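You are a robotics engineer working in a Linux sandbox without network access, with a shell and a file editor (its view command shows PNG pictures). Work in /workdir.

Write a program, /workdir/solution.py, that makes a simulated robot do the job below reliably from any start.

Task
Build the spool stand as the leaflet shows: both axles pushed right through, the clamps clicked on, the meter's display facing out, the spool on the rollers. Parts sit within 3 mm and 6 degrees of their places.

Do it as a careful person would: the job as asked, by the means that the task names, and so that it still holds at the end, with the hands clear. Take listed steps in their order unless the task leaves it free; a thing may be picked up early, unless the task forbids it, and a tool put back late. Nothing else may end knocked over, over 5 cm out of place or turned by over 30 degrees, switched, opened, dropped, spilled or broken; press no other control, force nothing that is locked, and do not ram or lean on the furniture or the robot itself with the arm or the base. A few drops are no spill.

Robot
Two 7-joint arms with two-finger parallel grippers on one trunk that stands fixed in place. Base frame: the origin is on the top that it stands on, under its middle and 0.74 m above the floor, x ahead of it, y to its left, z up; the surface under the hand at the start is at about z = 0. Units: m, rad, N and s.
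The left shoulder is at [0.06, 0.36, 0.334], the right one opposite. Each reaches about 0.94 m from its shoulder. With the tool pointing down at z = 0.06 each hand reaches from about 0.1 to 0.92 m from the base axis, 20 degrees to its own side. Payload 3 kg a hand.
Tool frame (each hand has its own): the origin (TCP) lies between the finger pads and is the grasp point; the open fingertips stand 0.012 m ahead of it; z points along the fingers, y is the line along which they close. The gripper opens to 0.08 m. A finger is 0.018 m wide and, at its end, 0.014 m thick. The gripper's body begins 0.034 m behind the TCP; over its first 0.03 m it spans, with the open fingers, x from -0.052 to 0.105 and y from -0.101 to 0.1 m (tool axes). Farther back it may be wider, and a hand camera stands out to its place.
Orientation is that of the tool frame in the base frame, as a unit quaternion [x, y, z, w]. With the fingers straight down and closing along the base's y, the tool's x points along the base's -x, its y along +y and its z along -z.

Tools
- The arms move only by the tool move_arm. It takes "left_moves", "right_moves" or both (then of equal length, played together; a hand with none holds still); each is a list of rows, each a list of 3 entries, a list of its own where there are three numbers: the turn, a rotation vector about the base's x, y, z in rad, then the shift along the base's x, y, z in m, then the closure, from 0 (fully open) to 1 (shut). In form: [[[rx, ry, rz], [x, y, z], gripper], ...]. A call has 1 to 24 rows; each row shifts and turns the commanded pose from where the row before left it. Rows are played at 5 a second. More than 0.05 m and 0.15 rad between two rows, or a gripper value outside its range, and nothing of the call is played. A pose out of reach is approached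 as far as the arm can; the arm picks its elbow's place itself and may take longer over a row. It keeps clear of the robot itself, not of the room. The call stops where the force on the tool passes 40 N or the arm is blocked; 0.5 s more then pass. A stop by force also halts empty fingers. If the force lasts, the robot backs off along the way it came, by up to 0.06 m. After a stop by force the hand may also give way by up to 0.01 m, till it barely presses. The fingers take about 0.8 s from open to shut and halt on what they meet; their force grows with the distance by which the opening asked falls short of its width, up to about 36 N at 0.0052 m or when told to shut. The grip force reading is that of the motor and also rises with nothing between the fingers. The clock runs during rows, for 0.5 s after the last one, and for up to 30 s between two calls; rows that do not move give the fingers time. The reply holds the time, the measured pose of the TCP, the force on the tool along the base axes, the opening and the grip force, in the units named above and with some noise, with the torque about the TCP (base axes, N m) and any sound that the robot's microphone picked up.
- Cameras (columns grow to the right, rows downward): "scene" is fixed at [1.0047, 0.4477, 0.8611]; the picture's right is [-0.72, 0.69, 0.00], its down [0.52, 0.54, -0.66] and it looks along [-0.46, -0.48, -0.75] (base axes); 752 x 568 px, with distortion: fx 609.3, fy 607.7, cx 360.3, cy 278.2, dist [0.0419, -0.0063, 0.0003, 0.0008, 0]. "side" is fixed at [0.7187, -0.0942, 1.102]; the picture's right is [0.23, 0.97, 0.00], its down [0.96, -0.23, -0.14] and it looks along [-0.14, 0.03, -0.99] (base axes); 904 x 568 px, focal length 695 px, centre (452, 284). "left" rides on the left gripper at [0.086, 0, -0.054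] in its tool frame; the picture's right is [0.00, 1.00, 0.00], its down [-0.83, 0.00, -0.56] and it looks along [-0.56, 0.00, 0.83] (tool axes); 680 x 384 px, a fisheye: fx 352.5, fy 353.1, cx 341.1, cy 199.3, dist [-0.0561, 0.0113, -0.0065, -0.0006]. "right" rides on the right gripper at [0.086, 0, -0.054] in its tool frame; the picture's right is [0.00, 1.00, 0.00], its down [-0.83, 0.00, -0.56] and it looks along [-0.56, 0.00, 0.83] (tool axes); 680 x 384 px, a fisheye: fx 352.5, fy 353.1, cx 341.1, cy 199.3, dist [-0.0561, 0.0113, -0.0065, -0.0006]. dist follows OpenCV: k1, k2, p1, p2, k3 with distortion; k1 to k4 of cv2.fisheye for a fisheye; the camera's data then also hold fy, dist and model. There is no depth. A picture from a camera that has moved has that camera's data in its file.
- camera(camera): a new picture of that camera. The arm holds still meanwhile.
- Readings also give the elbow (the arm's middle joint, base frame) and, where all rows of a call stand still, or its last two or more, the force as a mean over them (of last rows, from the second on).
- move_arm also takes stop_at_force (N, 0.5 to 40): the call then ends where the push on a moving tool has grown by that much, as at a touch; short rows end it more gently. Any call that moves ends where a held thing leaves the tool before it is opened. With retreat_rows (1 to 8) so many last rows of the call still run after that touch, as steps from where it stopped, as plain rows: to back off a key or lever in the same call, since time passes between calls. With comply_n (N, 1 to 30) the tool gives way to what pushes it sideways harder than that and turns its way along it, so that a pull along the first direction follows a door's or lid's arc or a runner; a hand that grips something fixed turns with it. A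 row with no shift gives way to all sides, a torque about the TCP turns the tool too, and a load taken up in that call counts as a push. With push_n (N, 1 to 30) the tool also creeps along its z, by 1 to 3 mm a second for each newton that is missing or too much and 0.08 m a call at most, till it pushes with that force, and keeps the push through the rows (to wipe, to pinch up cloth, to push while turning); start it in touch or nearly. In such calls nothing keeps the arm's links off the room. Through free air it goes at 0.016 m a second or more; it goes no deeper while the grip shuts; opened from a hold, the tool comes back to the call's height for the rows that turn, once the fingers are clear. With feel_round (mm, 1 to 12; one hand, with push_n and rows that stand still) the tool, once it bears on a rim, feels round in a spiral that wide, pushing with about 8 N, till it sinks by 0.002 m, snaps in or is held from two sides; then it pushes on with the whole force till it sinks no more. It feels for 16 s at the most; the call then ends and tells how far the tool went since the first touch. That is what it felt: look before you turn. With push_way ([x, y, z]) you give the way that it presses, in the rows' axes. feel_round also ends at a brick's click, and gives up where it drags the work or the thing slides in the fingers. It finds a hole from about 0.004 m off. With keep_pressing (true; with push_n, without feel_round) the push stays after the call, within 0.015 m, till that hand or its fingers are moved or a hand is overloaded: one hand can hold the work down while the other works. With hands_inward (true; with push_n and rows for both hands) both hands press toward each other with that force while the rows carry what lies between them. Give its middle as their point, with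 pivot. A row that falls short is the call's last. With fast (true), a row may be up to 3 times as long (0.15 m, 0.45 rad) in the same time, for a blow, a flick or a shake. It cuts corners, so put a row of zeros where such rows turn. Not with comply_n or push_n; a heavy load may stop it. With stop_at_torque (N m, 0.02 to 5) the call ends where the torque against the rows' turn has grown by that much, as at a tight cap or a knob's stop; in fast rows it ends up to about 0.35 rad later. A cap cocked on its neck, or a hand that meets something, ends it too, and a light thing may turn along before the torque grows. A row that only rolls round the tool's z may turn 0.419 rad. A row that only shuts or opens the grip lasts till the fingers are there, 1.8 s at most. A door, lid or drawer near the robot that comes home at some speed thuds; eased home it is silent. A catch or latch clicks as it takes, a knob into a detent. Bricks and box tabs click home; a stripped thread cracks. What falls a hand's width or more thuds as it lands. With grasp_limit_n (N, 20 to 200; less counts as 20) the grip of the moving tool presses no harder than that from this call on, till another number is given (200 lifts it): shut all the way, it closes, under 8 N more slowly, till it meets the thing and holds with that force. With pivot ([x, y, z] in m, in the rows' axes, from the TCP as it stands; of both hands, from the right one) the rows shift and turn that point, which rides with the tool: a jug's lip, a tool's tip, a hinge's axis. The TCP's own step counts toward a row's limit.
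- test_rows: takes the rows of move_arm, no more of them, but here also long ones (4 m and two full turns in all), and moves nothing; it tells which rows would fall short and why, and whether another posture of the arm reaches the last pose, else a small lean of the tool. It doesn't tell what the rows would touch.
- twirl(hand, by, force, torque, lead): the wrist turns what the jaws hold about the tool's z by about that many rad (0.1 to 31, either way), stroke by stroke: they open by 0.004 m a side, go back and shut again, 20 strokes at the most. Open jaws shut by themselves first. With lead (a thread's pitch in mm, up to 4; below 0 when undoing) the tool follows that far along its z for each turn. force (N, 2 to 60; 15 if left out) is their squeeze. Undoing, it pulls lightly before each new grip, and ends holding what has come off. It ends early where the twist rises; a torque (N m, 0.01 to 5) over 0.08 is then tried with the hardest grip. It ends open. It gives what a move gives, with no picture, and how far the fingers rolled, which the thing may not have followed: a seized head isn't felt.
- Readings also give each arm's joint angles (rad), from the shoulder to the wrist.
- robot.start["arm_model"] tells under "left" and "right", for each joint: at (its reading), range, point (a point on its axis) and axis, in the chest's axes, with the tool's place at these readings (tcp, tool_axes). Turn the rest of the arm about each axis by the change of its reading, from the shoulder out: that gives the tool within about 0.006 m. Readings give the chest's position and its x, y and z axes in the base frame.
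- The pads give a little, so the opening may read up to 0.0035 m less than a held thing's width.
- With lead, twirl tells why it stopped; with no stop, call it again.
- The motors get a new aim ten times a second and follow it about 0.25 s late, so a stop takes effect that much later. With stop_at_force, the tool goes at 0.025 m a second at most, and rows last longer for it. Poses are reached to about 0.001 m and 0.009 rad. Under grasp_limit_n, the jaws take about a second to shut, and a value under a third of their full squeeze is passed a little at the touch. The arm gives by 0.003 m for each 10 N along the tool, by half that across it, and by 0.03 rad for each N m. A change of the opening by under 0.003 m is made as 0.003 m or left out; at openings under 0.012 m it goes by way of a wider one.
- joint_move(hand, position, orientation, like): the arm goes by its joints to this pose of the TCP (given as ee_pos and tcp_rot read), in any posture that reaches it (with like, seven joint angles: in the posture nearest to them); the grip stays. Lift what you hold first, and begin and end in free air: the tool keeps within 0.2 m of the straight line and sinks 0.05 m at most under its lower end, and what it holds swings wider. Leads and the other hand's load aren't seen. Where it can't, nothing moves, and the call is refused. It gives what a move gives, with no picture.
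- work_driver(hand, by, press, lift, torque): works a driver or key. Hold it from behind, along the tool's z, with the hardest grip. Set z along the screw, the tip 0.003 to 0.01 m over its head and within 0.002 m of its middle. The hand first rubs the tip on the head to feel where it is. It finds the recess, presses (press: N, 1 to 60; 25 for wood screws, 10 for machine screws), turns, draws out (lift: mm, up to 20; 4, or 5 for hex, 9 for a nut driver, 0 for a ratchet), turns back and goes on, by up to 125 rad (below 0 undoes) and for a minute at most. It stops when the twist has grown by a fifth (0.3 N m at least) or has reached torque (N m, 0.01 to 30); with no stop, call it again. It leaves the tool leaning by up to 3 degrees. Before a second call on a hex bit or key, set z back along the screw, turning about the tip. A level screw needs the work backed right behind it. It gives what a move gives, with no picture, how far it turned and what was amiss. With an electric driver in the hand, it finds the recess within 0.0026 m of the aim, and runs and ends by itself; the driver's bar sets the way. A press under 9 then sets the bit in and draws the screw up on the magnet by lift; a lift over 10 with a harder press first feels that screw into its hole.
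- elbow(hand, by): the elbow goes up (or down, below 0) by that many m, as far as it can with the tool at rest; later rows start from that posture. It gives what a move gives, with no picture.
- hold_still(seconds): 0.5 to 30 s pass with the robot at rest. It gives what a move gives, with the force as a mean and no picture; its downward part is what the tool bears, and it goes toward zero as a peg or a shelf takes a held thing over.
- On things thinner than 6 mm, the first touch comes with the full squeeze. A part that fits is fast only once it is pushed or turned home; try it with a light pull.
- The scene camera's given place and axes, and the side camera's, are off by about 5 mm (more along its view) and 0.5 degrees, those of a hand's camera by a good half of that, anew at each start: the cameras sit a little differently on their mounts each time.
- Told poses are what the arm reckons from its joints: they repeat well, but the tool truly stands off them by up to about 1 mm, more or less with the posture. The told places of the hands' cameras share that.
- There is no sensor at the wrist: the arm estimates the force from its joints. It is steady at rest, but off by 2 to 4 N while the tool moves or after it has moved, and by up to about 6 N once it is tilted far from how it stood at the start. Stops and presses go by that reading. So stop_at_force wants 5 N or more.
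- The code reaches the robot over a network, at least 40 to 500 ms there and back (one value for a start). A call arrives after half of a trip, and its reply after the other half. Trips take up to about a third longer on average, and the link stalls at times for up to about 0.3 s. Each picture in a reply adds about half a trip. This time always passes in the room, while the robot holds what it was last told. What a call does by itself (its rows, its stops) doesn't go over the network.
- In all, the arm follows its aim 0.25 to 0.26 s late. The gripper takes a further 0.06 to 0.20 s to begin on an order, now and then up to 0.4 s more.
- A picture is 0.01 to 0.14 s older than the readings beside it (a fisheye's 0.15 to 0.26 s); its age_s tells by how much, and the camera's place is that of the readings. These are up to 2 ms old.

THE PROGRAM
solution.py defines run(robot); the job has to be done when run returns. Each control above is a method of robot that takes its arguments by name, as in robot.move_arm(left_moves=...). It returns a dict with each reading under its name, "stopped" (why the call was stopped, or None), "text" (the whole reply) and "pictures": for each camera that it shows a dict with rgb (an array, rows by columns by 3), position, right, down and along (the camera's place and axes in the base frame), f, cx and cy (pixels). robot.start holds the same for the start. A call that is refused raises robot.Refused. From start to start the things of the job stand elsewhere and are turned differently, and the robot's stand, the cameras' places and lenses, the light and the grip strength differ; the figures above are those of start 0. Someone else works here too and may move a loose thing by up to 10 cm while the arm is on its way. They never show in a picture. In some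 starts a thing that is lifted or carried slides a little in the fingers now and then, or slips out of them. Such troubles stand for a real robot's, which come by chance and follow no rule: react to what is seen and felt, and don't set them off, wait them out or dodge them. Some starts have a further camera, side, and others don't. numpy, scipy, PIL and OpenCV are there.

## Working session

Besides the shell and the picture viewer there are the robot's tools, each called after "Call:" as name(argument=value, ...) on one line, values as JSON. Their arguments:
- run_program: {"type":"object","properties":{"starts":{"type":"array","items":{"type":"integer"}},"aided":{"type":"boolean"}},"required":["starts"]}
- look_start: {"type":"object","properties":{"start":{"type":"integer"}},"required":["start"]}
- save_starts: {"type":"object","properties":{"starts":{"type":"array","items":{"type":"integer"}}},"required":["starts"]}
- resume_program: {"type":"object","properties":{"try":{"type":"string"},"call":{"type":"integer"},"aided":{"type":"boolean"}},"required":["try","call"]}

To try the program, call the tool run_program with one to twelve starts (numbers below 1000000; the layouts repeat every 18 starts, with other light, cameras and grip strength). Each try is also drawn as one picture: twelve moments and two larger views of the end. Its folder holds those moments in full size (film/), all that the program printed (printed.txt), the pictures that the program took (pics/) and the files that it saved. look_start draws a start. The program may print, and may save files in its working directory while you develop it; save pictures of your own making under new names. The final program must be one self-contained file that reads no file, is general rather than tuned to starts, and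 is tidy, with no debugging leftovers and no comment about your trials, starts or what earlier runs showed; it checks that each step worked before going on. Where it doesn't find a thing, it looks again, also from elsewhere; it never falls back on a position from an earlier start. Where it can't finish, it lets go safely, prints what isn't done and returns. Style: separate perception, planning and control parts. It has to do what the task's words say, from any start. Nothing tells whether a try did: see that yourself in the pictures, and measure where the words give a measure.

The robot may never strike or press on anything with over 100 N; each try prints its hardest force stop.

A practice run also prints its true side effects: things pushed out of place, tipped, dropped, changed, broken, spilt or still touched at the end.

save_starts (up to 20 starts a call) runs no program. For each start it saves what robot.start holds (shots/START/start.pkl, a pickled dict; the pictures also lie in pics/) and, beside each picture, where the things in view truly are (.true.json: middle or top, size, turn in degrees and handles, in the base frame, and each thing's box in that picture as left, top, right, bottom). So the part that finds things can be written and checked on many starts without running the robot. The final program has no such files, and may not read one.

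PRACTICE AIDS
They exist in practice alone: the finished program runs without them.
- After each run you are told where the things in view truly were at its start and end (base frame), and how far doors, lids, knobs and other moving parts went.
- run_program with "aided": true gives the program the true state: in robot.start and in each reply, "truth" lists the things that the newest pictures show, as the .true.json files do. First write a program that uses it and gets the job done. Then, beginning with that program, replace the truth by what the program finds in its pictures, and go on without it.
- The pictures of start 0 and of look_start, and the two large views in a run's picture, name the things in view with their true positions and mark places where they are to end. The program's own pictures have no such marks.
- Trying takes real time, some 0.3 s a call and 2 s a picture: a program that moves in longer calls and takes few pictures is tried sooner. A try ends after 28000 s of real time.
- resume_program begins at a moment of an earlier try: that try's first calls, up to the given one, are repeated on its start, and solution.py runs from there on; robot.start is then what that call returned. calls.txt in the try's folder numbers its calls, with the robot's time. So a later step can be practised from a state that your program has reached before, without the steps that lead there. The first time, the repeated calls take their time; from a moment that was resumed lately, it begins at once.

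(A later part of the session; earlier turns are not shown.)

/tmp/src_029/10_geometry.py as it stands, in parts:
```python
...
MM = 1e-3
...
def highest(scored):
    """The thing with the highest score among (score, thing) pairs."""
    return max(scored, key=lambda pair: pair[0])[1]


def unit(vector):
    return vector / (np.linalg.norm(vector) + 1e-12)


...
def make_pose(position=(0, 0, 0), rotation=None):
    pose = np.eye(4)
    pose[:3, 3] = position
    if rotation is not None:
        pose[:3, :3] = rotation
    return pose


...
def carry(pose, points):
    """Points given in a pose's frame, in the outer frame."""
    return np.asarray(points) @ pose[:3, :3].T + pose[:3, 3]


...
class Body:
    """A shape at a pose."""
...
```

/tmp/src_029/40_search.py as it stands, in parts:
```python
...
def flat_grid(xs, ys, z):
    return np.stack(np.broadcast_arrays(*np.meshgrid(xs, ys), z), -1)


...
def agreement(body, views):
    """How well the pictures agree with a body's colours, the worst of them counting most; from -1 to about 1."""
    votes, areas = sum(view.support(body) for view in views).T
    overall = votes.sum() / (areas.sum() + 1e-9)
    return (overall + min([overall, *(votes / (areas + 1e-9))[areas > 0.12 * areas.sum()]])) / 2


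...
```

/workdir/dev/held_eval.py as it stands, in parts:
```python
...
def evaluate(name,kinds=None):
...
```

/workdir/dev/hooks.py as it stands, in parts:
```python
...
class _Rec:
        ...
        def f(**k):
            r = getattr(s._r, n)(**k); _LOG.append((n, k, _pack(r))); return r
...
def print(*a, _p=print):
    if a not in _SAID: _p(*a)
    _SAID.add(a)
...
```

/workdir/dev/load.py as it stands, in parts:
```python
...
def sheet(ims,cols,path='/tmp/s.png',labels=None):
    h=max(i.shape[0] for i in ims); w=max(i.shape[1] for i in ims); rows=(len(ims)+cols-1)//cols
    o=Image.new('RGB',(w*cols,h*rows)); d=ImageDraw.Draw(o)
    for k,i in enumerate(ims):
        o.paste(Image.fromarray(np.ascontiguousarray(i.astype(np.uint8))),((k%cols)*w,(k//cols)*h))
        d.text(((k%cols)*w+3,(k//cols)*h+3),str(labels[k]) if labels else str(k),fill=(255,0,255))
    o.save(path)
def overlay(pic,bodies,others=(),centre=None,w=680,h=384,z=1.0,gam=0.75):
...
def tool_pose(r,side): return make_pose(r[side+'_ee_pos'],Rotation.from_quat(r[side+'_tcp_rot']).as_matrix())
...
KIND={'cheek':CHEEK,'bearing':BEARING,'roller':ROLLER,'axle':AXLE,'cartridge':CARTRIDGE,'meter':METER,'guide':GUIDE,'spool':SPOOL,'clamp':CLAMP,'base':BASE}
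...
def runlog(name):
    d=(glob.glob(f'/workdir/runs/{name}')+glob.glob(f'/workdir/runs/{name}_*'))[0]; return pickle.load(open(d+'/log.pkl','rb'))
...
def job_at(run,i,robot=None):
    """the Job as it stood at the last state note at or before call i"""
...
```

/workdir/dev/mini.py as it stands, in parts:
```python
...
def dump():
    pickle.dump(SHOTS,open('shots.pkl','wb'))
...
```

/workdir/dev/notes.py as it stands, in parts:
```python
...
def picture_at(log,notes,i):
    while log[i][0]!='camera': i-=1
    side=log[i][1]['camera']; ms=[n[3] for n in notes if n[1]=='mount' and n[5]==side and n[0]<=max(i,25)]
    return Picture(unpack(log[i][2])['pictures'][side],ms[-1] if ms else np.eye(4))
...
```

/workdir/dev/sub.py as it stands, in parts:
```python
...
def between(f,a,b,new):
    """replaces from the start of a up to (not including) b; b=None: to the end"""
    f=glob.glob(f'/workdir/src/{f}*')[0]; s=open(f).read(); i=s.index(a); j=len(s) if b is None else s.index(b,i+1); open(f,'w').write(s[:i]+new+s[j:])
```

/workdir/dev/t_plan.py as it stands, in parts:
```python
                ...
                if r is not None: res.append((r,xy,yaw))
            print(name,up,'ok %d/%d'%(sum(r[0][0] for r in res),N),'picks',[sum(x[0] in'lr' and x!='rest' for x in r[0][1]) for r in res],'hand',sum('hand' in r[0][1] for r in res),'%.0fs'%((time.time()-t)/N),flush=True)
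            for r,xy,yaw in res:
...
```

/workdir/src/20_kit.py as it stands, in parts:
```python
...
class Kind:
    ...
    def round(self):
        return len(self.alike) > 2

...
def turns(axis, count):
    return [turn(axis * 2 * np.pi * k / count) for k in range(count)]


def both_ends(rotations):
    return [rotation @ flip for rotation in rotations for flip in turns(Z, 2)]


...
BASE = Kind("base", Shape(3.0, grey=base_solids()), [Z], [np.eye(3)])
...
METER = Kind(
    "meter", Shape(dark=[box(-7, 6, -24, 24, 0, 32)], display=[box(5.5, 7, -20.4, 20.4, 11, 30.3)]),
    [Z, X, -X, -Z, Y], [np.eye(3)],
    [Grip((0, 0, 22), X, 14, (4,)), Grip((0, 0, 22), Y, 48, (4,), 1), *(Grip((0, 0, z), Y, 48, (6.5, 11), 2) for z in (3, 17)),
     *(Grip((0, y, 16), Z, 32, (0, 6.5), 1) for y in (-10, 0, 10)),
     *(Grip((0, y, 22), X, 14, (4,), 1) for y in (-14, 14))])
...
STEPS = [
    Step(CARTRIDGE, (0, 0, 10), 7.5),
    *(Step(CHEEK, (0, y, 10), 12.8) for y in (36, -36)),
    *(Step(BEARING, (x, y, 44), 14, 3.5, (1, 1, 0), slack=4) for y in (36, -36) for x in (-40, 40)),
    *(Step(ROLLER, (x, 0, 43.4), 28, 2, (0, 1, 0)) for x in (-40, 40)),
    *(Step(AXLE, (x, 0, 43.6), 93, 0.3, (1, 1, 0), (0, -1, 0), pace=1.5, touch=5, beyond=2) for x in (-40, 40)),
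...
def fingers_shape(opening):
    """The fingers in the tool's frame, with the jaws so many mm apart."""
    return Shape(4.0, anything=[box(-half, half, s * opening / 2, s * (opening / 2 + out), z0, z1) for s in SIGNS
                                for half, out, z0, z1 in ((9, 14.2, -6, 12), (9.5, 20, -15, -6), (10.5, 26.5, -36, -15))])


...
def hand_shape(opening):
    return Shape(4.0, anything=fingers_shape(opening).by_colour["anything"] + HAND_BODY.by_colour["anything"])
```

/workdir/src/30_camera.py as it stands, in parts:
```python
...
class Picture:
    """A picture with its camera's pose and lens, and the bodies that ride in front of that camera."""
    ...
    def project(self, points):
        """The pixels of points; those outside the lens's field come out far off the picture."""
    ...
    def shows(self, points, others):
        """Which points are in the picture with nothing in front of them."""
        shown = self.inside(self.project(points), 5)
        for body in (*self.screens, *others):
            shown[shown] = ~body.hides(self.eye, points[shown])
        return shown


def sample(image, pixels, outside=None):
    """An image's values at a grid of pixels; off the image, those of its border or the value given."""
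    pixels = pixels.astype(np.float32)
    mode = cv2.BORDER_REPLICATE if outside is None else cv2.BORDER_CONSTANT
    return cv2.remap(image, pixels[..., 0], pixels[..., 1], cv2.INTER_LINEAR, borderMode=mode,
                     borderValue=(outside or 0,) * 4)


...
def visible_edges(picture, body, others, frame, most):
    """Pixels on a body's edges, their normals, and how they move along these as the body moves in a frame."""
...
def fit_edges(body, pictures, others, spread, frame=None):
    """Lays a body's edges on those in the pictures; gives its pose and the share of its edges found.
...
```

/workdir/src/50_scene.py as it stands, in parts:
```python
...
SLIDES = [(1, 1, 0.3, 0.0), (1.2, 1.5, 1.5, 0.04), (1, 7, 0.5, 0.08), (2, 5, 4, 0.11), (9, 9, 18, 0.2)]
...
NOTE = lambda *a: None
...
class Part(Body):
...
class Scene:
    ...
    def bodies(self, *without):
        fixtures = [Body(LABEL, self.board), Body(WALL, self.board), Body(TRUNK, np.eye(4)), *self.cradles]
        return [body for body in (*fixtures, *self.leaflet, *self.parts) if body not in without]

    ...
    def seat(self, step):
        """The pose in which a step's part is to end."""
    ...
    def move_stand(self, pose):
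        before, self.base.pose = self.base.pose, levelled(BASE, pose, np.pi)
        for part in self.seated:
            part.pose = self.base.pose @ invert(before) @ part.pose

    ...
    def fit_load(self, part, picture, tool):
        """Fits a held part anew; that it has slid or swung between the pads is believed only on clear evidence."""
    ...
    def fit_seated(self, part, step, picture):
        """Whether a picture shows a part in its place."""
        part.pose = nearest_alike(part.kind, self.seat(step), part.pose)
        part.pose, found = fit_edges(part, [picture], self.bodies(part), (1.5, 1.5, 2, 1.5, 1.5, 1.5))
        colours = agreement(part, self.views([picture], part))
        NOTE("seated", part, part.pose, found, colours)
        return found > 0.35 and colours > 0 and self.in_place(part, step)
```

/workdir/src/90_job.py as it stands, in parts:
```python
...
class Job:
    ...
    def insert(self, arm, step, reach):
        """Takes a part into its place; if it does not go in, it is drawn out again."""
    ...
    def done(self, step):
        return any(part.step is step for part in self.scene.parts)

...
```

View /tmp/s.png

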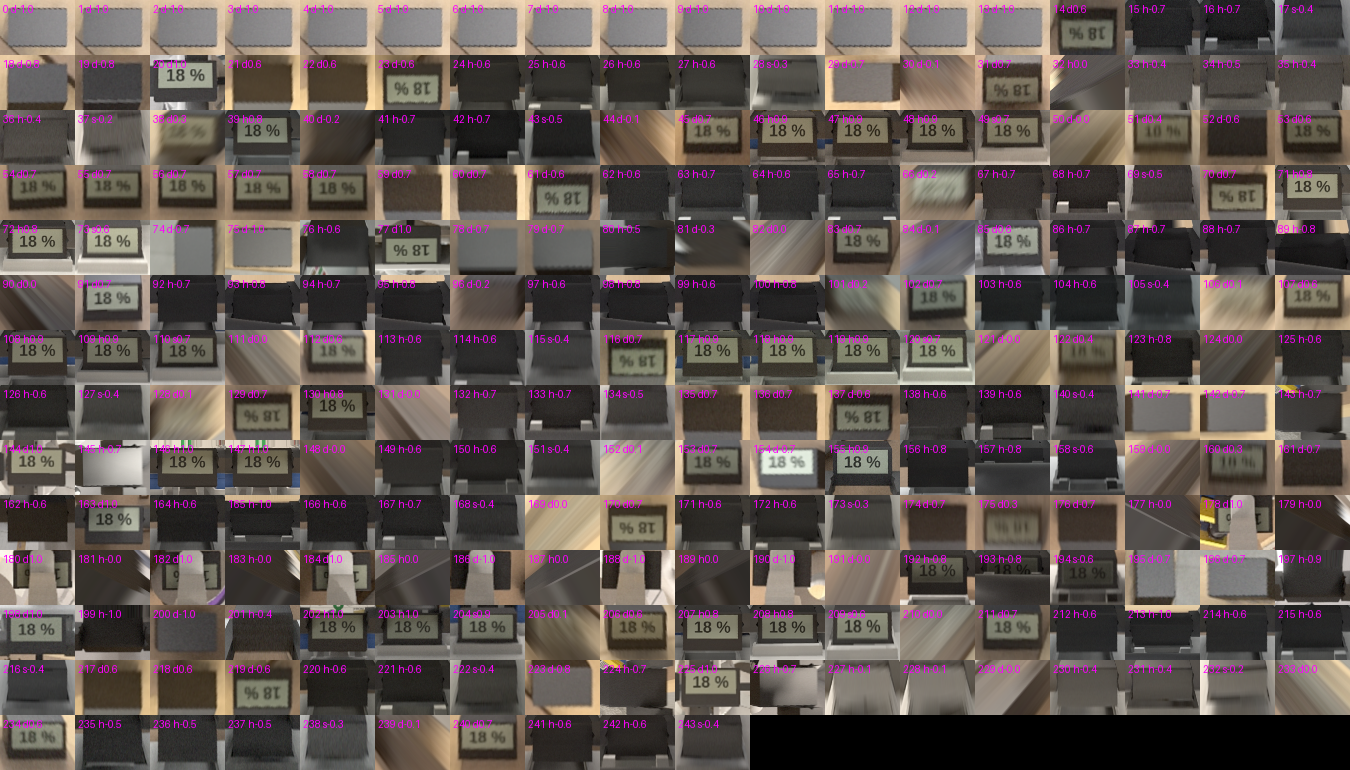

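```bash
cd /workdir && export OMP_NUM_THREADS=1 && cat > /tmp/d2.py <<'EOF'
import sys; sys.path.insert(0,'/workdir/dev')
from load import *
D=pickle.load(open('/tmp/disp.pkl','rb'))
def contrast(pose,picture,others):
    face = np.roll(flat_grid(np.arange(-23, 24), np.arange(1, 32), 7), 1, -1).reshape(-1, 3)
    lit = (np.abs(face[:, 1]) < 20.4) & (face[:, 2] > 11) & (face[:, 2] < 30.3)
    face = carry(pose, face * MM)
    shown = picture.shows(face, others)
    c=pose[:3, 0] @ unit(picture.eye - face.mean(0))
    if c < 0.25 or min((shown & lit).sum(), (shown & ~lit).sum()) < 100: return 0.0
    light = np.log(sample(picture.rgb, picture.project(face[None]))[0, :, 1] + 5)
    return float(np.percentile(light[shown & lit], 50) - np.percentile(light[shown & ~lit], 50)) if M else float(light[shown & lit].mean()-light[shown & ~lit].mean())
res=[]
for k,d in enumerate(D):
    p=Picture(dict(d['data'],rgb=cv2.imdecode(d['data']['rgb'],-1))); p.pose=d['cam']
    pose=d['pose']; mid=carry(pose,METER.shape.middle)
    others=[Body(hand_shape(w) if s!=d['side'] else fingers_shape(w),t) for s,t,w in d['hands']]
    if d['what']=='seated' or d['what']=='held' and pose[2,3]<0.025: others.append(Body(BASE.shape,pose@make_pose(np.array([-83,0,-10])*MM)))
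    middle = METER.shape.middle * (0, 1, 1)
    poses = [pose @ make_pose(middle - flip @ middle, flip) for flip in both_ends(turns(X, 2))]
    r=[]
    for M in (0,1): r.append(sorted([contrast(q,p,others) for q in poses])[::-1])
    res.append((k,d['what'][0],abs(pose[:3,0]@unit(p.eye-mid)),r[0][0],r[0][1],r[1][0],r[1][1]))
res=[r for r in res if r[2]>0.25]
print(' '.join('%d%s:%.2f/%.2f'%(r[0],r[1],r[3],r[5]) for r in sorted(res,key=lambda r:r[3]) if r[3]>0.04))
EOF
python /tmp/d2.py
```

```text
184d:0.04/0.26 151s:0.04/0.04 190d:0.04/0.02 215h:0.04/0.03 22d:0.04/0.05 221h:0.04/0.05 43s:0.04/0.05 132h:0.05/0.05 115s:0.05/0.05 64h:0.05/0.05 178d:0.05/0.00 127s:0.05/0.07 235h:0.05/0.05 65h:0.05/0.08 69s:0.05/0.05 224h:0.06/0.02 138h:0.06/0.07 21d:0.06/0.06 173s:0.06/0.08 105s:0.06/0.08 52d:0.06/0.08 196d:0.06/0.02 89h:0.06/0.14 186d:0.06/0.00 156h:0.06/0.08 74d:0.06/0.03 140s:0.06/0.07 33h:0.06/0.06 134s:0.07/0.07 0d:0.07/0.04 143h:0.07/0.01 238s:0.07/0.06 5d:0.07/0.03 1d:0.07/0.03 10d:0.07/0.03 3d:0.07/0.03 7d:0.07/0.03 9d:0.07/0.03 182d:0.07/0.03 4d:0.07/0.03 6d:0.07/0.03 13d:0.07/0.04 2d:0.07/0.03 12d:0.07/0.03 158s:0.07/0.07 195d:0.07/0.03 11d:0.07/0.03 8d:0.07/0.03 123h:0.07/0.07 27h:0.08/0.06 35h:0.08/0.08 230h:0.08/0.08 216s:0.08/0.08 114h:0.08/0.07 168s:0.08/0.09 17s:0.09/0.10 36h:0.09/0.06 75d:0.09/0.07 167h:0.09/0.09 34h:0.09/0.06 172h:0.09/0.11 243s:0.09/0.10 126h:0.09/0.09 165h:0.10/0.10 213h:0.10/0.09 42h:0.10/0.11 80h:0.10/0.11 25h:0.10/0.08 68h:0.11/0.11 199h:0.11/0.08 150h:0.11/0.10 231h:0.11/0.09 28s:0.12/0.08 16h:0.12/0.15 139h:0.13/0.14 237h:0.13/0.12 242h:0.14/0.16 133h:0.14/0.15 197h:0.14/0.10 193h:0.21/0.14 145h:0.22/0.19 76h:0.22/0.33 194s:0.27/0.33 226h:0.40/0.18 175d:0.43/0.47 163d:0.46/0.61 38d:0.47/0.62 122d:0.50/0.57 157h:0.51/0.41 51d:0.53/0.61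 192h:0.56/0.87 198d:0.61/1.11 107d:0.64/0.94 160d:0.68/0.75 77d:0.68/1.25 31d:0.70/0.79 209s:0.74/1.11 225d:0.78/1.09 120s:0.79/1.07 130h:0.80/0.94 119h:0.80/1.09 112d:0.81/0.98 146h:0.83/0.86 56d:0.84/1.10 147h:0.84/0.87 206d:0.84/1.05 39h:0.85/1.07 54d:0.85/1.11 144d:0.86/1.11 170d:0.87/1.13 55d:0.87/1.13 73s:0.87/1.19 129d:0.88/1.13 85d:0.89/1.15 153d:0.89/1.14 53d:0.89/1.17 154d:0.90/1.12 208h:0.90/1.10 49s:0.90/1.15 234d:0.92/1.15 202h:0.92/0.96 70d:0.92/1.20 58d:0.93/1.14 20d:0.93/1.29 102d:0.93/1.15 71h:0.93/1.17 109h:0.93/1.27 108h:0.95/1.20 116d:0.95/1.20 207h:0.95/1.12 118h:0.95/1.19 57d:0.97/1.22 110s:0.97/1.24 61d:0.98/1.25 117h:0.99/1.21 219d:0.99/1.32 72h:0.99/1.17 203h:0.99/1.07 23d:1.01/1.33 83d:1.01/1.30 45d:1.02/1.33 48h:1.03/1.34 137d:1.04/1.30 14d:1.04/1.31 204s:1.04/1.18 240d:1.04/1.30 46h:1.05/1.25 211d:1.05/1.29 47h:1.06/1.26 91d:1.12/1.47 155h:1.32/1.58
```

```bash
cd /workdir && export OMP_NUM_THREADS=1 && grep -n "def box" -A12 src/10_geometry.py && cat dev/sub.py && cat > dev/seat_eval.py <<'EOF'
"""seat_eval.py: the seated check on empty and on filled seats, in pictures taken after a release"""
import sys; sys.path.insert(0,'/workdir/dev')
from load import *
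import load
from notes import picture_at
rows=[]
def N(what,part,pose,a,b):
    if what=='seated': rec.update(found=a,col=b)
    if what=='misfit': rec.update(mis=b)
load.NOTE=N
for name in sys.argv[1:]:
    name=name.split('/')[-1]; log,notes=runlog(name)
    for n in notes:
        if n[1]!='seated': continue
        i=n[0]; job,step=job_at(name,i); s=job.scene
        if not job.done(step): continue
        p=picture_at(log,notes,i); side=log[i][1]['camera']; a=job.arms[side=='right']
        p.screens=[Body(fingers_shape(round(a.width)),a.pose)]
        k=STEPS.index(step)
        for j in (k-1,k,k+1):
            if not 0<=j<16: continue
            st=STEPS[j]; old=next((q for q in s.parts if q.step is st),None)
            part=old or Part(st.kind.shape,s.seat(st),st.kind); keep=part.pose; part.display_seen=True
            rec={}; ok=s.fit_seated(part,st,p); part.pose=keep
            rows.append((name,i,j,j-k,bool(ok),rec.get('found'),rec.get('col'),rec.get('mis')))
pickle.dump(rows,open('/tmp/seat_rows.pkl','wb'))
for kind in dict.fromkeys(st.kind for st in STEPS):
    for d in (0,-1,1):
        R=[r for r in rows if STEPS[r[2]].kind is kind and r[3]==d]
        if R: print(kind.name,d,'ok %d/%d'%(sum(r[4] for r in R),len(R)),'found',np.percentile([r[5] for r in R],[0,10,50,90,100]),'col',np.percentile([r[6] for r in R],[0,10,50,90,100]))
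EOF
time python dev/seat_eval.py runs/030_start{47,49,50,51,53,54,55,57,58,59}
```

```text
88:def box(x0, x1, y0, y1, z0, z1):
89-    """A solid, as (axis, centre, half size); a box has no axis."""
90-    low, high = np.array([x0, y0, z0]) * MM, np.array([x1, y1, z1]) * MM
91-    return -1, (low + high) / 2, np.abs(high - low) / 2
92-
93-
94-def cylinder(axis, radius, start, end, centre=(0, 0, 0)):
95-    centre, half = np.array(centre, float), np.full(3, float(radius))
96-    centre[axis], half[axis] = (start + end) / 2, abs(end - start) / 2
97-    return axis, centre * MM, half * MM
98-
99-
100-def tray(x, y, half_x, half_y, wall, z0, z1):
import glob
def sub(f,a,b,n=1):
    f=glob.glob(f'/workdir/src/{f}*')[0]; s=open(f).read(); assert s.count(a)>=1,(f,a); assert n==0 or s.count(a)==n,(f,a,s.count(a)); open(f,'w').write(s.replace(a,b))
def between(f,a,b,new):
    """replaces from the start of a up to (not including) b; b=None: to the end"""
    f=glob.glob(f'/workdir/src/{f}*')[0]; s=open(f).read(); i=s.index(a); j=len(s) if b is None else s.index(b,i+1); open(f,'w').write(s[:i]+new+s[j:])
cartridge 0 ok 10/10 found [0.82 0.82 0.96 0.99 1.  ] col [0.57 0.59 0.61 0.69 0.83]
cartridge -1 ok 0/10 found [0.81 0.85 0.89 0.91 0.94] col [-0.14 -0.14 -0.09 -0.05 -0.05]
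cheek 0 ok 20/20 found [0.69 0.71 0.77 0.81 0.82] col [0.97 0.98 0.99 1.   1.  ]
cheek -1 ok 20/20 found [0.77 0.81 0.87 0.89 0.9 ] col [0.95 0.96 0.98 0.99 0.99]
cheek 1 ok 0/20 found [0.25 0.26 0.3  0.35 0.45] col [-1. -1. -1. -1. -1.]
bearing 0 ok 40/40 found [0.97 0.98 1.   1.   1.  ] col [0.53 0.65 0.75 0.9  0.93]
bearing -1 ok 35/40 found [0.78 0.82 0.96 1.   1.  ] col [0.23 0.43 0.65 0.76 0.86]
bearing 1 ok 0/40 found [0.31 0.4  0.57 0.91 0.98] col [-1.   -1.   -0.92 -0.74 -0.72]
roller 0 ok 19/19 found [0.75 0.79 0.86 0.91 0.92] col [0.8  0.82 0.86 0.89 0.91]
roller -1 ok 15/19 found [0.81 0.82 0.89 0.93 0.94] col [0.75 0.77 0.87 0.91 0.96]
roller 1 ok 8/20 found [0.34 0.37 0.45 0.57 0.58] col [0.29 0.32 0.38 0.43 0.45]
axle 0 ok 20/20 found [0.87 0.89 0.98 1.   1.  ] col [1.17 1.36 1.48 1.5  1.5 ]
axle -1 ok 19/20 found [0.78 0.86 0.93 0.96 0.99] col [0.82 1.11 1.43 1.47 1.5 ]
axle 1 ok 0/19 found [0.04 0.23 0.32 0.43 0.53] col [-0.8  -0.78 -0.29 -0.16 -0.11]
clamp 0 ok 20/20 found [0.95 0.97 0.99 1.   1.  ] col [0.67 0.94 0.98 0.99 1.  ]
clamp -1 ok 19/20 found [0.92 0.95 0.97 0.98 0.99] col [-0.11  0.31  0.71  0.98  0.98]
clamp 1 ok 0/20 found [0.24 0.27 0.33 0.37 0.42] col [-1. -1. -1. -1. -1.]
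guide 0 ok 10/10 found [0.88 0.92 0.94 0.96 0.98] col [0.94 0.96 0.99 0.99 0.99]
guide -1 ok 0/10 found [0. 0. 0. 0. 0.] col [0. 0. 0. 0. 0.]
guide 1 ok 0/10 found [0.31 0.32 0.36 0.42 0.44] col [-1. -1. -1. -1. -1.]
meter 0 ok 10/10 found [0.79 0.83 0.91 0.96 0.98] col [0.88 0.94 0.98 0.99 1.02]
meter -1 ok 0/10 found [0. 0. 0. 0. 0.] col [0. 0. 0. 0. 0.]
meter 1 ok 0/10 found [0.42 0.43 0.45 0.46 0.46] col [-0.3  -0.26 -0.2  -0.14 -0.13]
spool 0 ok 10/10 found [0.83 0.85 0.87 0.89 0.91] col [0.72 0.73 0.78 0.82 0.84]
spool 1 ok 0/10 found [0.   0.   0.   0.18 0.64] col [-1.   -0.97  0.    0.    0.  ]
real	0m49.837s
user	0m48.769s
sys	0m0.811s
```

```bash
cd /workdir && export OMP_NUM_THREADS=1 && cat > /tmp/r.py <<'EOF'
import sys; sys.path.insert(0,'/workdir/dev')
from load import *
rows=pickle.load(open('/tmp/seat_rows.pkl','rb'))
for kind in dict.fromkeys(st.kind for st in STEPS):
    for d in (0,-1):
        R=np.array([r[7] for r in rows if STEPS[r[2]].kind is kind and r[3]==d and r[7] is not None])
        if len(R): print(kind.name,d,'along',np.percentile(R[:,0],[0,50,100]),'across',np.percentile(R[:,1],[50,90,100]),'turn',np.percentile(R[:,2],[50,90,100]))
EOF
python /tmp/r.py; for n in 47 49 53 54 57 59 56; do echo == $n; cat runs/030_start$n/printed.txt | head -12; done
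```

```text
cartridge 0 along [0.01 0.28 0.44] across [0.49 0.79 0.88] turn [0.76 1.46 1.72]
cheek 0 along [-0.06  0.8   1.98] across [0.97 1.7  1.89] turn [1.26 2.39 2.48]
cheek -1 along [-0.57 -0.06  0.54] across [0.46 0.73 0.89] turn [0.34 0.57 0.71]
bearing 0 along [-0.58  1.66  2.79] across [1.4  2.12 2.35] turn [0.51 1.   1.21]
bearing -1 along [-3.63 -0.49  1.56] across [0.8  2.03 2.77] turn [0.8  4.15 6.4 ]
roller 0 along [-2.28 -1.35  0.34] across [0.77 1.23 1.4 ] turn [0.54 1.15 2.01]
roller -1 along [-2.23 -1.54 -1.05] across [2.26 2.96 3.33] turn [0.45 0.85 1.26]
axle 0 along [0.18 1.23 1.9 ] across [0.46 0.88 1.06] turn [1.38 1.97 2.04]
axle -1 along [-0.22  0.66  3.57] across [1.05 2.04 2.46] turn [1.13 1.43 2.19]
clamp 0 along [-0.69  0.22  0.7 ] across [0.65 0.81 1.12] turn [0.45 1.16 1.49]
clamp -1 along [-1.79 -0.93  0.42] across [1.45 2.31 2.66] turn [1.98 3.2  3.3 ]
guide 0 along [-0.8  -0.13  0.51] across [0.61 0.93 1.14] turn [0.96 1.39 1.62]
meter 0 along [-0.49  0.85  2.68] across [0.54 0.85 1.2 ] turn [1.46 3.02 3.23]
spool 0 along [-1.94 -1.3  -0.67] across [1.07 1.48 1.53] turn [0.19 0.32 0.72]
== 47
roller: the right hand missed the roller
roller: the roller does not sit in its place
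meter: the meter slipped out of the hand
calls 479 pics 101 cpu 212
== 49
meter: the meter did not go in
calls 411 pics 94 cpu 178
== 53
axle: the axle did not go in
clamp: the right hand missed the clamp
calls 426 pics 92 cpu 185
== 54
cartridge: the cartridge is not where it was
clamp: the right hand missed the clamp
meter: the meter did not go in
calls 452 pics 100 cpu 196
== 57
axle: the axle did not go in
meter: the meter did not go in
calls 535 pics 100 cpu 237
== 59
cartridge: the cartridge did not go in
calls 451 pics 93 cpu 176
== 56
cartridge: the cartridge did not go in
cheek: the cheek does not sit in its place
cheek: the cheek slipped out of the hand
bearing: the bearing does not sit in its place
bearing: the left hand missed the bearing
bearing: the bearing is not where it was
bearing: the bearing did not go in
Stopped: the bearing could not be put in. Not done: bearing, bearing, bearing, bearing, roller, roller, axle, axle, clamp, clamp, guide, meter, spool
calls 407 pics 73 cpu 146
```

```bash
cd /workdir && export OMP_NUM_THREADS=1 && for a in "49 14" "54 14" "59 0" "56 0" "53 9 10"; do set -- $a; n=$1; shift; echo == $n; python dev/story.py 030_start$n $@ 2>&1 | cut -c1-260 | head -32; done
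```

```text
== 49
   348 confirm meter 0.89 0.88 T[604 371  24] y31 t0 e[1.2 0.2 0. ]
   350 confirm meter 1.00 0.78 T[604 371  24] y31 t0 e[ 0.6 -1.9  0.1]
   352 confirm meter 1.00 0.93 T[604 371  24] y31 t0 e[ 1.4 -3.4  0. ]
   354 confirm meter 1.00 0.39 T[604 371  24] y31 t0 e[ 0.8 -2.1  0.2]
   358 grip l Y48 spot(0, 0, 22) pose[   0.    0.   26.   -0. -165.   -0.]
   361 held meter 1.00  T[501 129 159] y0 t66 e[-0.2 -0.5  1.8]
   369 held meter 0.00  T[580 -12  56] y90 t1 e[1.2 0.3 0.6]
   372 push 1.1 [ 3.1 -0.4  2.1]
   373 held meter 4.00  T[583 -10  35] y90 t1 e[ 0.8 -0.4  0.5]
   373 held meter 0.00  T[583 -10  35] y90 t1 e[ 0.6 -0.6  0.7]
   373 misfit [ 5.9 10.7 42.3]
   375 trouble the meter did not go in
   377 held meter 0.00  T[582  -9  54] y90 t1 e[ 0.8 -0.4  1.2]
   380 push 1.2 [3.3 0.8 1.2]
   381 held meter 1.00  T[583 -10  35] y90 t1 e[0.5 0.  1.2]
   381 misfit [2.  0.8 1.8]
   384 seated meter 0.84  T[583 -10  34] y90 t0 e[ 0.2 -0.2  0.6]
   384 misfit [1.  0.6 1.1]
== 54
   399 confirm meter 0.86 0.83 T[553 408  24] y124 t0 e[ 0.3 -1.5 -0. ]
   401 confirm meter 0.87 0.99 T[553 408  24] y124 t0 e[-0.7  0.6  0. ]
   405 confirm meter 0.80 0.96 T[553 408  24] y124 t0 e[1.6 0.6 0.2]
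   410 grip l Y48 spot(0, 0, 22) pose[   1.    0.   26.   -0. -165.   -0.]
   412 held meter 0.00  T[578 -12  54] y90 t1 e[ 2.3 -1.4  0.3]
   416 push 1.4 [ 3.9 -2.   2.7]
   417 held meter 4.00  T[583 -10  37] y90 t0 e[-0.4 -1.1  1.5]
   417 held meter 0.00  T[583 -10  37] y90 t0 e[-0.4 -1.2  1.4]
   417 misfit [ 8.2 12.  43.2]
   419 trouble the meter did not go in
   421 held meter 0.00  T[580 -13  54] y90 t0 e[ 2.  -0.8 -0.6]
   425 push 1.3 [ 4.4 -1.5  2.6]
   426 held meter 1.00  T[583 -10  37] y90 t0 e[ 0.6 -0.2  0.3]
   426 misfit [2.8 0.1 0.6]
   429 seated meter 0.98  T[583 -10  34] y90 t0 e[ 0.7 -0.2  0.4]
   429 misfit [0.6 0.3 1.4]
== 59
   28 grip r Y36 spot(0, 0, 20) pose[  0.   0.  26. 180.   0.   0.]
   33 push 5.8 [-1.   0.7  0.3]
   39 push 2.7 [-0.9  0.6  2. ]
   43 push 2.7 [-0.3 -0.4  0. ]
   46 push 7.4 [-1.1  0.1  0.1]
   50 push 2.7 [-1.6  0.   4.4]
   52 trouble the cartridge did not go in
   54 held cartridge 0.00  T[501 -60  50] y90 t3 e[0.1 0.3 1.9]
   57 push 2.4 [0.  1.3 0.1]
   60 push 5.6 [-3.3  1.1  1.3]
   66 push 2.6 [-0.3 -0.2  2. ]
   71 push 8.0 [-0.6 -0.2  1.9]
   75 push 2.4 [0.7 2.5 3.9]
   77 trouble the cartridge did not go in
   85 confirm cartridge 0.90 0.96 T[441  78  22] y113 t0 e[-0.3  0.1  0. ]
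   87 confirm cartridge 0.84 0.92 T[441  78  22] y113 t0 e[ 0.1  0.6 -0. ]
   92 grip r Y36 spot(0, 0, 20) pose[ -0.   0.  28. 180.   0.   0.]
   94 held cartridge 0.00  T[500 -60  52] y90 t0 e[-0.2  0.5  0.4]
   97 push -0.1 [-2.7  1.3  0.2]
   98 held cartridge 0.00  T[501 -60  32] y90 t0 e[-0.6  0.3  0.8]
   98 misfit [0.4 0.3 0.2]
   101 seated cartridge 0.99  T[501 -60  32] y90 t0 e[-0.5  0.6  0.7]
   101 misfit [0.4 0.1 0.4]
== 56
   29 grip r Y36 spot(0, 0, 20) pose[ -0.   0.  27. 180.  -0.  -0.]
   31 held cartridge 0.00  T[498 -10  56] y90 t0 e[-0.1 -0.5 -0.3]
   35 push 0.9 [ 0.8 -0.5  0.6]
   36 held cartridge 4.00  T[500 -10  33] y90 t0 e[13.  -0.4  8.8]
   36 held cartridge 0.00  T[500 -10  33] y90 t0 e[13.  -0.4  8.8]
   38 trouble the cartridge did not go in
   40 held cartridge 1.00  T[499  -9  52] y90 t0 e[ 0.3 -0.7  1.1]
   44 push 1.2 [ 0.4 -0.9  1.6]
   45 held cartridge 0.00  T[500 -10  33] y90 t3 e[ 0.5 -0.6 -0. ]
   45 misfit [1.2 0.8 0.2]
   48 seated cartridge 0.95  T[500 -10  32] y90 t0 e[-0.5 -0.4 -0.4]
   48 misfit [0.1 0.3 0.9]
== 53
   221 confirm axle 0.87 0.79 T[535 221  21] y0 t90 e[ 0.9  1.5 -0.1]
   223 confirm axle 0.88 1.05 T[535 221  21] y0 t90 e[-0.4  1.2 -0.2]
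   229 grip r X18 spot(0, 53.5, 0) pose[  -0.   52.    5. -119.  119.   15.]
   231 held axle 1.00  T[460  -3  89] y20 t86 e[-0.5  2.4 -0.3]
   231 held axle 0.00  T[460  -3  89] y20 t86 e[-0.5  2.5 -0.4]
   236 push 92.2 [-2.1  0.6  1.8]
   243 push 92.2 [-1.  -1.6 -0.6]
   246 push 92.0 [-0.9  1.1  0.4]
   249 push 92.1 [-0.1  0.   1.1]
   253 push 91.9 [-0.1 -1.2  0.1]
   255 trouble the axle did not go in
   257 held axle 1.00  T[461  -7  88] y19 t86 e[-0.4  2.3 -1. ]
   257 held axle 0.00  T[461  -7  88] y19 t86 e[-0.4  2.3 -1.1]
   261 push -0.6 [ 0.1 -0.3  1.2]
   262 held axle 0.00  T[461  -9  52] y0 t90 e[-0.3  2.8 -1.1]
   262 misfit [0.1 0.8 0.2]
   265 seated axle 1.00  T[461  -7  51] y0 t90 e[-0.4  2.6  0.7]
   265 misfit [1.3 1.1 1.6]
   268 confirm axle 0.81 0.76 T[595 221  21] y0 t90 e[-2.5 -0.6 -0.1]
   270 confirm axle 0.86 1.06 T[595 221  21] y0 t90 e[ 0.1  0.  -0.2]
   275 grip l X18 spot(0, 53.5, 0) pose[   0.   54.    3. -127.  127.    0.]
   277 held axle 0.00  T[539  -4  90] y1 t90 e[ 0.4  0.9 -0.1]
   286 push -0.2 [0.9 0.7 0.9]
   287 held axle 0.00  T[540  -9  52] y2 t90 e[ 0.4  1.5 -0.2]
   287 misfit [-0.1  0.3  0.2]
   290 seated axle 1.00  T[540  -7  51] y0 t90 e[0.6 1.1 0.8]
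   290 misfit [1.8 0.4 1.9]
```

```bash
cd /workdir && export OMP_NUM_THREADS=1 && python dev/notes.py 030_start49 373:373 load held | cut -c1-200; python dev/notes.py 030_start54 417:417 load held| cut -c1-200; python dev/notes.py 030_start56 36:36 load held| cut -c1-200; cat > /tmp/p.py <<'EOF'
import sys; sys.path.insert(0,'/workdir/dev')
from load import *
from notes import picture_at
ims=[]
for run,i in (('030_start49',373),('030_start54',417),('030_start56',36)):
    log,notes=runlog(run); ns=[n for n in notes if n[0]==i and n[1]=='load']
    p=picture_at(log,notes,i)
    for n in (ns[0],ns[4]):
        b=Body(KIND[n[2]].shape,n[3]); ims.append(overlay(p,[b],centre=Body(b.shape,ns[0][3]).middle,w=450,h=330,z=1.6))
sheet(ims[::2]+ims[1::2],3)
EOF
python /tmp/p.py
```

```text
373 load meter  0.52 0.98 err [ 0.7 -0.2  0.8]
373 load meter  0.56 0.98 err [ 0.7 -0.1  0.6]
373 load meter  0.52 0.98 err [ 0.8 -0.2  0.7]
373 load meter  0.56 0.98 err [ 0.6 -0.1  0.6]
373 load meter  0.91 0.99 err [ 0.8 -0.4  0.5]
373 held meter  4 [584.4 -10.2  19.8   0.1  -0.3  -0.3] err [ 0.8 -0.4  0.5]
373 load meter  0.92 0.99 err [ 0.6 -0.6  0.7]
373 load meter  0.91 0.99 err [ 0.3 -0.6  0.9]
373 load meter  0.92 1.00 err [ 0.5 -0.6  0.8]
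373 load meter  0.87 0.99 err [ 0.2 -0.6  1. ]
373 load meter  0.91 0.99 err [-1.8 -0.2  2.9]
373 held meter  0 [573.  -10.4  23.7   0.2  42.3   0. ] err [ 0.6 -0.6  0.7]
417 load meter  0.47 0.99 err [ 1.6 -1.  -0.2]
417 load meter  0.52 0.98 err [ 0.7 -0.6  0.6]
417 load meter  0.51 0.98 err [ 1.  -0.7  0.4]
417 load meter  0.57 0.98 err [ 0.2 -0.5  1. ]
417 load meter  0.76 0.99 err [-0.4 -1.1  1.5]
417 held meter  4 [584.8 -10.8  20.7   0.1  -0.2   0.1] err [-0.4 -1.1  1.5]
417 load meter  0.76 0.99 err [-0.4 -1.2  1.4]
417 load meter  0.76 0.99 err [-0.4 -1.2  1.4]
417 load meter  0.76 0.99 err [-0.4 -1.2  1.4]
417 load meter  0.75 0.99 err [-0.4 -1.2  1.4]
417 load meter  0.74 0.99 err [-0.4 -1.2  1.4]
417 held meter  0 [571.6 -11.1  26.8   0.1  43.2   0.1] err [-0.4 -1.2  1.4]
36 load cartridge  0.72 0.52 err [-0.7 -0.4  0.1]
36 load cartridge  0.72 0.52 err [-0.7 -0.4  0.1]
36 load cartridge  0.72 0.52 err [-0.5 -0.4  0. ]
36 load cartridge  0.72 0.53 err [-1.1 -0.4 -0. ]
36 load cartridge  1.00 0.52 err [13.  -0.4  8.8]
36 held cartridge  4 [499.6 -10.4  19.4  -0.3  -0.1 179.9] err [13.  -0.4  8.8]
36 load cartridge  1.00 0.52 err [13.  -0.4  8.8]
36 load cartridge  1.00 0.52 err [13.  -0.4  8.8]
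36 load cartridge  1.00 0.52 err [13.  -0.4  8.8]
36 load cartridge  1.00 0.52 err [13.1 -0.4  8.7]
36 load cartridge  1.00 0.53 err [13.6 -0.4  8.4]
36 held cartridge  0 [524.4 -10.5  33.6 -82.    0.2 160. ] err [13.  -0.4  8.8]
```

View /tmp/s.png

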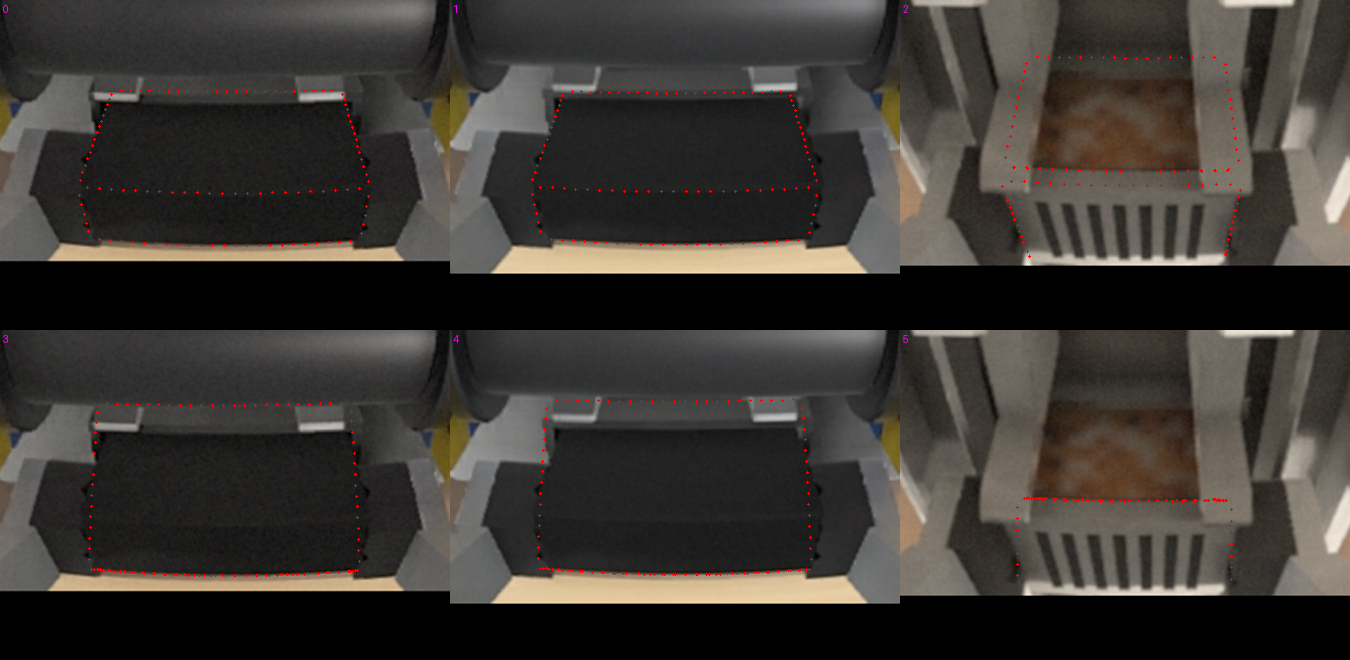

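```bash
cd /workdir && export OMP_NUM_THREADS=1 && ls -la /tmp/*.pkl && cat dev/held_eval.py && cp -r src /tmp/src_030
```

```text
-rw-r--r-- 1 agent agent   1610617 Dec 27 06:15 /tmp/col.pkl
-rw-r--r-- 1 agent agent  88593553 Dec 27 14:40 /tmp/disp.pkl
-rw-r--r-- 1 agent agent 315456990 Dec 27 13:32 /tmp/helds.pkl
-rw-r--r-- 1 agent agent     47438 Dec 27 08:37 /tmp/l1.pkl
-rw-r--r-- 1 agent agent     42296 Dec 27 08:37 /tmp/l2.pkl
-rw-r--r-- 1 agent agent  37612974 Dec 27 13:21 /tmp/meters.pkl
-rw-r--r-- 1 agent agent      3317 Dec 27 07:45 /tmp/parts0.pkl
-rw-r--r-- 1 agent agent      3317 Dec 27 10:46 /tmp/parts026_start20.pkl
-rw-r--r-- 1 agent agent      3317 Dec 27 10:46 /tmp/parts026_start23.pkl
-rw-r--r-- 1 agent agent      3317 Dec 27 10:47 /tmp/parts026_start24.pkl
-rw-r--r-- 1 agent agent      3317 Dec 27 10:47 /tmp/parts026_start27.pkl
-rw-r--r-- 1 agent agent      3317 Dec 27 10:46 /tmp/parts026_start29.pkl
-rw-r--r-- 1 agent agent      3317 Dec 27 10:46 /tmp/parts026_start34.pkl
-rw-r--r-- 1 agent agent      3317 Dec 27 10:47 /tmp/parts027_start36.pkl
-rw-r--r-- 1 agent agent      3317 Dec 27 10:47 /tmp/parts027_start48.pkl
-rw-r--r-- 1 agent agent      3317 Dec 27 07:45 /tmp/parts1.pkl
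-rw-r--r-- 1 agent agent      3317 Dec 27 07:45 /tmp/parts10.pkl
-rw-r--r-- 1 agent agent      3317 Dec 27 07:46 /tmp/parts11.pkl
-rw-r--r-- 1 agent agent      3317 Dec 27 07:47 /tmp/parts12.pkl
-rw-r--r-- 1 agent agent      3317 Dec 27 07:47 /tmp/parts14.pkl
-rw-r--r-- 1 agent agent      3317 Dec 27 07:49 /tmp/parts16.pkl
-rw-r--r-- 1 agent agent      3317 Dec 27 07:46 /tmp/parts2.pkl
-rw-r--r-- 1 agent agent      3317 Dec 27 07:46 /tmp/parts3.pkl
-rw-r--r-- 1 agent agent      3317 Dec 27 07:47 /tmp/parts6.pkl
-rw-r--r-- 1 agent agent      3317 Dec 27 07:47 /tmp/parts8.pkl
-rw-r--r-- 1 agent agent      3317 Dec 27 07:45 /tmp/parts9.pkl
-rw-r--r-- 1 agent agent      1062 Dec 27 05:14 /tmp/pb.pkl
-rw-r--r-- 1 agent agent     42227 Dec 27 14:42 /tmp/seat_rows.pkl
-rw-r--r-- 1 agent agent      3001 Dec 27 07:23 /tmp/st.pkl
-rw-r--r-- 1 agent agent 465913192 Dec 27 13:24 /tmp/stands.pkl
"""re-runs fit_load on logged in-hand pictures"""
import sys; sys.path.insert(0,'/workdir/dev')
import load
from load import *
from notes import picture_at
import os
def dataset():
    if os.path.exists('/tmp/helds.pkl'): return pickle.load(open('/tmp/helds.pkl','rb'))
    H=[]
    S={(d['run'],d['i']):d for d in pickle.load(open('/tmp/stands.pkl','rb'))}
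    for run in dict.fromkeys(r for r,_ in S):
        log,notes=runlog(run); first={}
        for n in notes:
            if n[1]=='held': first.setdefault(n[0],n)
        board=[n for n in notes if n[1]=='state'][0][5]['board']
        for i,n in first.items():
            if (run,i) not in S: continue
            m=carry(n[3],KIND[n[2]].shape.middle); T=[t for t in log[i][2]['truth'] if kind_of(t)==n[2]]
            if not T: continue
            t=min(T,key=lambda t:np.linalg.norm(t['centre']-m))
            if np.linalg.norm(t['centre']-m)<0.02: H.append(dict(S[run,i],kind=n[2],prior=n[5],truth=t,board=board))
    pickle.dump(H,open('/tmp/helds.pkl','wb')); return H
H=dataset()
def refit(d):
    p=Picture.__new__(Picture); p.__dict__.update(d['pic']); p.rgb=p.rgb.astype(np.float32); p.screens=[Body(fingers_shape(d['width']),d['tool'])]
    s=Scene.__new__(Scene); s.board=d['board']; s.leaflet=[]; k=KIND[d['kind']]
    part=Part(k.shape,d['prior'],k,held=True)
    s.parts=[Part(BASE.shape,d['fit'],BASE),part]+[Part(STEPS[j].kind.shape,d['fit']@make_pose(np.array(STEPS[j].place)*MM),STEPS[j].kind,STEPS[j]) for j in d['seated']]
    s.fit_load(part,p,d['tool'])
    tilt=np.degrees(np.arccos(abs(part.pose[2,1]))) if k.round else np.degrees(np.arccos(part.pose[2,2]))
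    tt=d['truth'].get('tilt',0); tt=min(tt,180-tt) if k.round else tt
    return [*((part.middle-d['truth']['centre'])*1000@d['tool'][:3,:3]),tilt-tt]
def evaluate(name,kinds=None):
    from multiprocessing import Pool
    D=[d for d in H if not kinds or d['kind'] in kinds]
    with Pool(2) as pool: E=np.array(pool.map(refit,D))
    K=np.array([d['kind'] for d in D]); print(name)
    for k in dict.fromkeys(K):
        e=E[K==k]; bad=[(d['run'][-2:],d['i'],*np.round(x[[0,2,3]]).astype(int).tolist()) for d,x in zip(D,E) if d['kind']==k and (np.hypot(x[0],x[2])>3 or 3<abs(x[3])<80)]
        print('  %-9s'%k,len(e),'mean',np.round(e.mean(0)[:3],1),'sd',np.round(e.std(0)[:3],1),' '.join(str(b).replace(' ','').replace("'",'') for b in bad))
```

```bash
cd /workdir && export OMP_NUM_THREADS=1 && cat > /tmp/h.py <<'EOF'
import sys; sys.path.insert(0,'/workdir/dev')
from held_eval import *
evaluate(sys.argv[1])
EOF
time python /tmp/h.py before && cat > /tmp/e.py <<'EOF'
import sys; sys.path.insert(0,'/workdir/dev')
from sub import *
between('50','    def fit_load(','    def fit_seated(','''    def fit_load(self, part, picture, tool):
        """Fits a held part anew; that it has slid or swung between the pads is believed only on clear evidence."""
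        views, others = self.views([picture], part), self.bodies(part)

        def extent(pose):
            return len(visible_edges(picture, Body(part.shape, pose), others, tool, 10000)[0])

        for _ in range(2):
            fits, before = [], part.corners
            for across, along, swung, doubt in SLIDES:
                pose, found = fit_edges(part, [picture], others, (across, 0.4, along, 0.3, swung, 0.5), tool)
                found *= min(1.0, extent(pose) / (0.9 * extent(part.pose) + 1))
                colours = agreement(Body(part.shape, pose), views)
                NOTE("load", part, pose, found, colours)
                fits.append((max(found, 0 if doubt else 0.4) + colours / 2 - doubt, pose))
            NOTE("held", part, highest(fits), int(np.argmax([f[0] for f in fits])), part.pose)
            part.pose = highest(fits)
            if np.linalg.norm(part.corners - before, axis=1).max() < 4 * MM:
                break

''')
EOF
python /tmp/e.py && python /tmp/h.py after
```

```text
before
  cartridge 29 mean [-0.2 -0.1 -0.6] sd [2.9 0.6 1.7] (20,35,1,1,4) (27,33,1,-3,5) (34,39,0,0,3) (40,35,-15,-7,54) (42,37,1,1,3) (44,37,1,1,-5) (46,40,1,1,4)
  cheek     50 mean [ 0.1  0.2 -0.5] sd [0.6 0.8 0.6] 
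  bearing   102 mean [-0.3 -0.1 -0.4] sd [1.3 0.7 1.2] (24,93,7,-8,1) (24,100,-3,2,0) (24,121,-3,2,1) (24,162,-4,2,1) (34,143,0,-4,1) (41,127,-1,-3,1) (42,176,-3,1,1) (45,157,-4,2,1)
  roller    60 mean [-0.8 -0.   0. ] sd [0.7 0.4 0.8] (34,211,-3,-1,0) (34,216,-3,-1,-2)
  axle      50 mean [-1.2  0.1  0.4] sd [1.3 0.6 1. ] (23,293,-6,7,-5) (34,232,-4,0,0) (34,251,-3,0,0) (34,268,-4,0,0) (34,278,-4,0,0)
  clamp     36 mean [-0.4 -0.2  0.5] sd [0.5 0.6 0.6] 
  guide     24 mean [-0.8  0.2  0. ] sd [0.6 0.9 0.5] 
  meter     31 mean [-0.3 -0.2 -0.6] sd [1.1 0.6 0.8] (20,388,-4,2,-3) (23,395,0,-2,-3) (44,393,-1,0,-4) (45,360,-1,0,-5) (46,552,-1,0,-4)
  spool     20 mean [-0.5 -0.  -0.1] sd [0.5 0.4 0.5] 
after
  cartridge 29 mean [-0.2 -0.1 -0.6] sd [2.9 0.6 1.7] (20,35,1,1,4) (27,33,1,-3,5) (34,39,0,0,3) (40,35,-15,-7,54) (42,37,1,1,3) (44,37,1,1,-5) (46,40,1,1,4)
  cheek     50 mean [ 0.1  0.2 -0.5] sd [0.6 0.8 0.6] 
  bearing   102 mean [-0.1 -0.1 -0.5] sd [1.5 0.7 1.3] (24,93,7,-8,1) (24,97,7,-7,1) (24,100,-3,2,0) (24,159,-3,1,1) (24,162,-4,2,1) (34,143,0,-4,1) (41,127,2,-2,1) (42,176,-3,1,1)
  roller    60 mean [-0.8 -0.   0. ] sd [0.7 0.4 0.8] (34,211,-3,-1,0) (34,216,-3,-1,-2)
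  axle      50 mean [-1.2  0.1  0.4] sd [1.3 0.6 1. ] (23,293,-6,7,-5) (34,232,-4,0,0) (34,251,-3,0,0) (34,268,-4,0,0) (34,278,-4,0,0)
  clamp     36 mean [-0.4 -0.2  0.5] sd [0.5 0.6 0.6] 
  guide     24 mean [-0.8  0.2  0. ] sd [0.6 0.9 0.5] 
  meter     31 mean [-0.3 -0.2 -0.6] sd [1.1 0.6 0.8] (20,388,-4,2,-3) (23,395,0,-2,-3) (44,393,-1,0,-4) (45,360,-1,0,-5) (46,552,-1,0,-4)
  spool     20 mean [-0.5 -0.  -0.1] sd [0.5 0.4 0.5] 
real	0m52.511s
user	1m34.458s
sys	0m3.183s
```

```bash
cd /workdir && export OMP_NUM_THREADS=1 && cat > /tmp/f.py <<'EOF'
import sys; sys.path.insert(0,'/workdir/dev')
from load import *
import load
from notes import picture_at
def N(what,part,pose,a,b):
    if what=='load': print('   %.2f %.2f'%(a,b),end='')
    if what=='held': print(' ->',a)
load.NOTE=N
for run,i in (('030_start49',373),('030_start54',417),('030_start56',36)):
    log,notes=runlog(run); job,step=job_at(run,i); s=job.scene
    n=[n for n in notes if n[0]==i and n[1]=='held'][0]; st=[n for n in notes if n[0]==i and n[1]=='stand'][0]
    s.move_stand(st[3]); side=log[i][1]['camera']; a=job.arms[side=='right']; r=log[i-1][2]
    p=picture_at(log,notes,i); tool=tool_pose(r,side); p.screens=[Body(fingers_shape(round(r[side+'_grip_width']*1000)),tool)]
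    a.load.pose=n[5]; s.fit_load(a.load,p,tool)
EOF
python /tmp/f.py
```

```text
   0.52 0.98   0.56 0.98   0.52 0.98   0.56 0.98   0.91 0.99 -> 4
   0.92 0.99   0.91 0.99   0.92 1.00   0.87 0.99   0.91 0.99 -> 0
   0.47 0.99   0.52 0.98   0.51 0.98   0.57 0.98   0.76 0.99 -> 4
   0.76 0.99   0.76 0.99   0.76 0.99   0.75 0.99   0.74 0.99 -> 0
   0.73 0.52   0.73 0.52   0.73 0.52   0.73 0.53   1.00 0.52 -> 4
   1.00 0.52   1.00 0.52   1.00 0.52   1.00 0.52   1.00 0.53 -> 0
```

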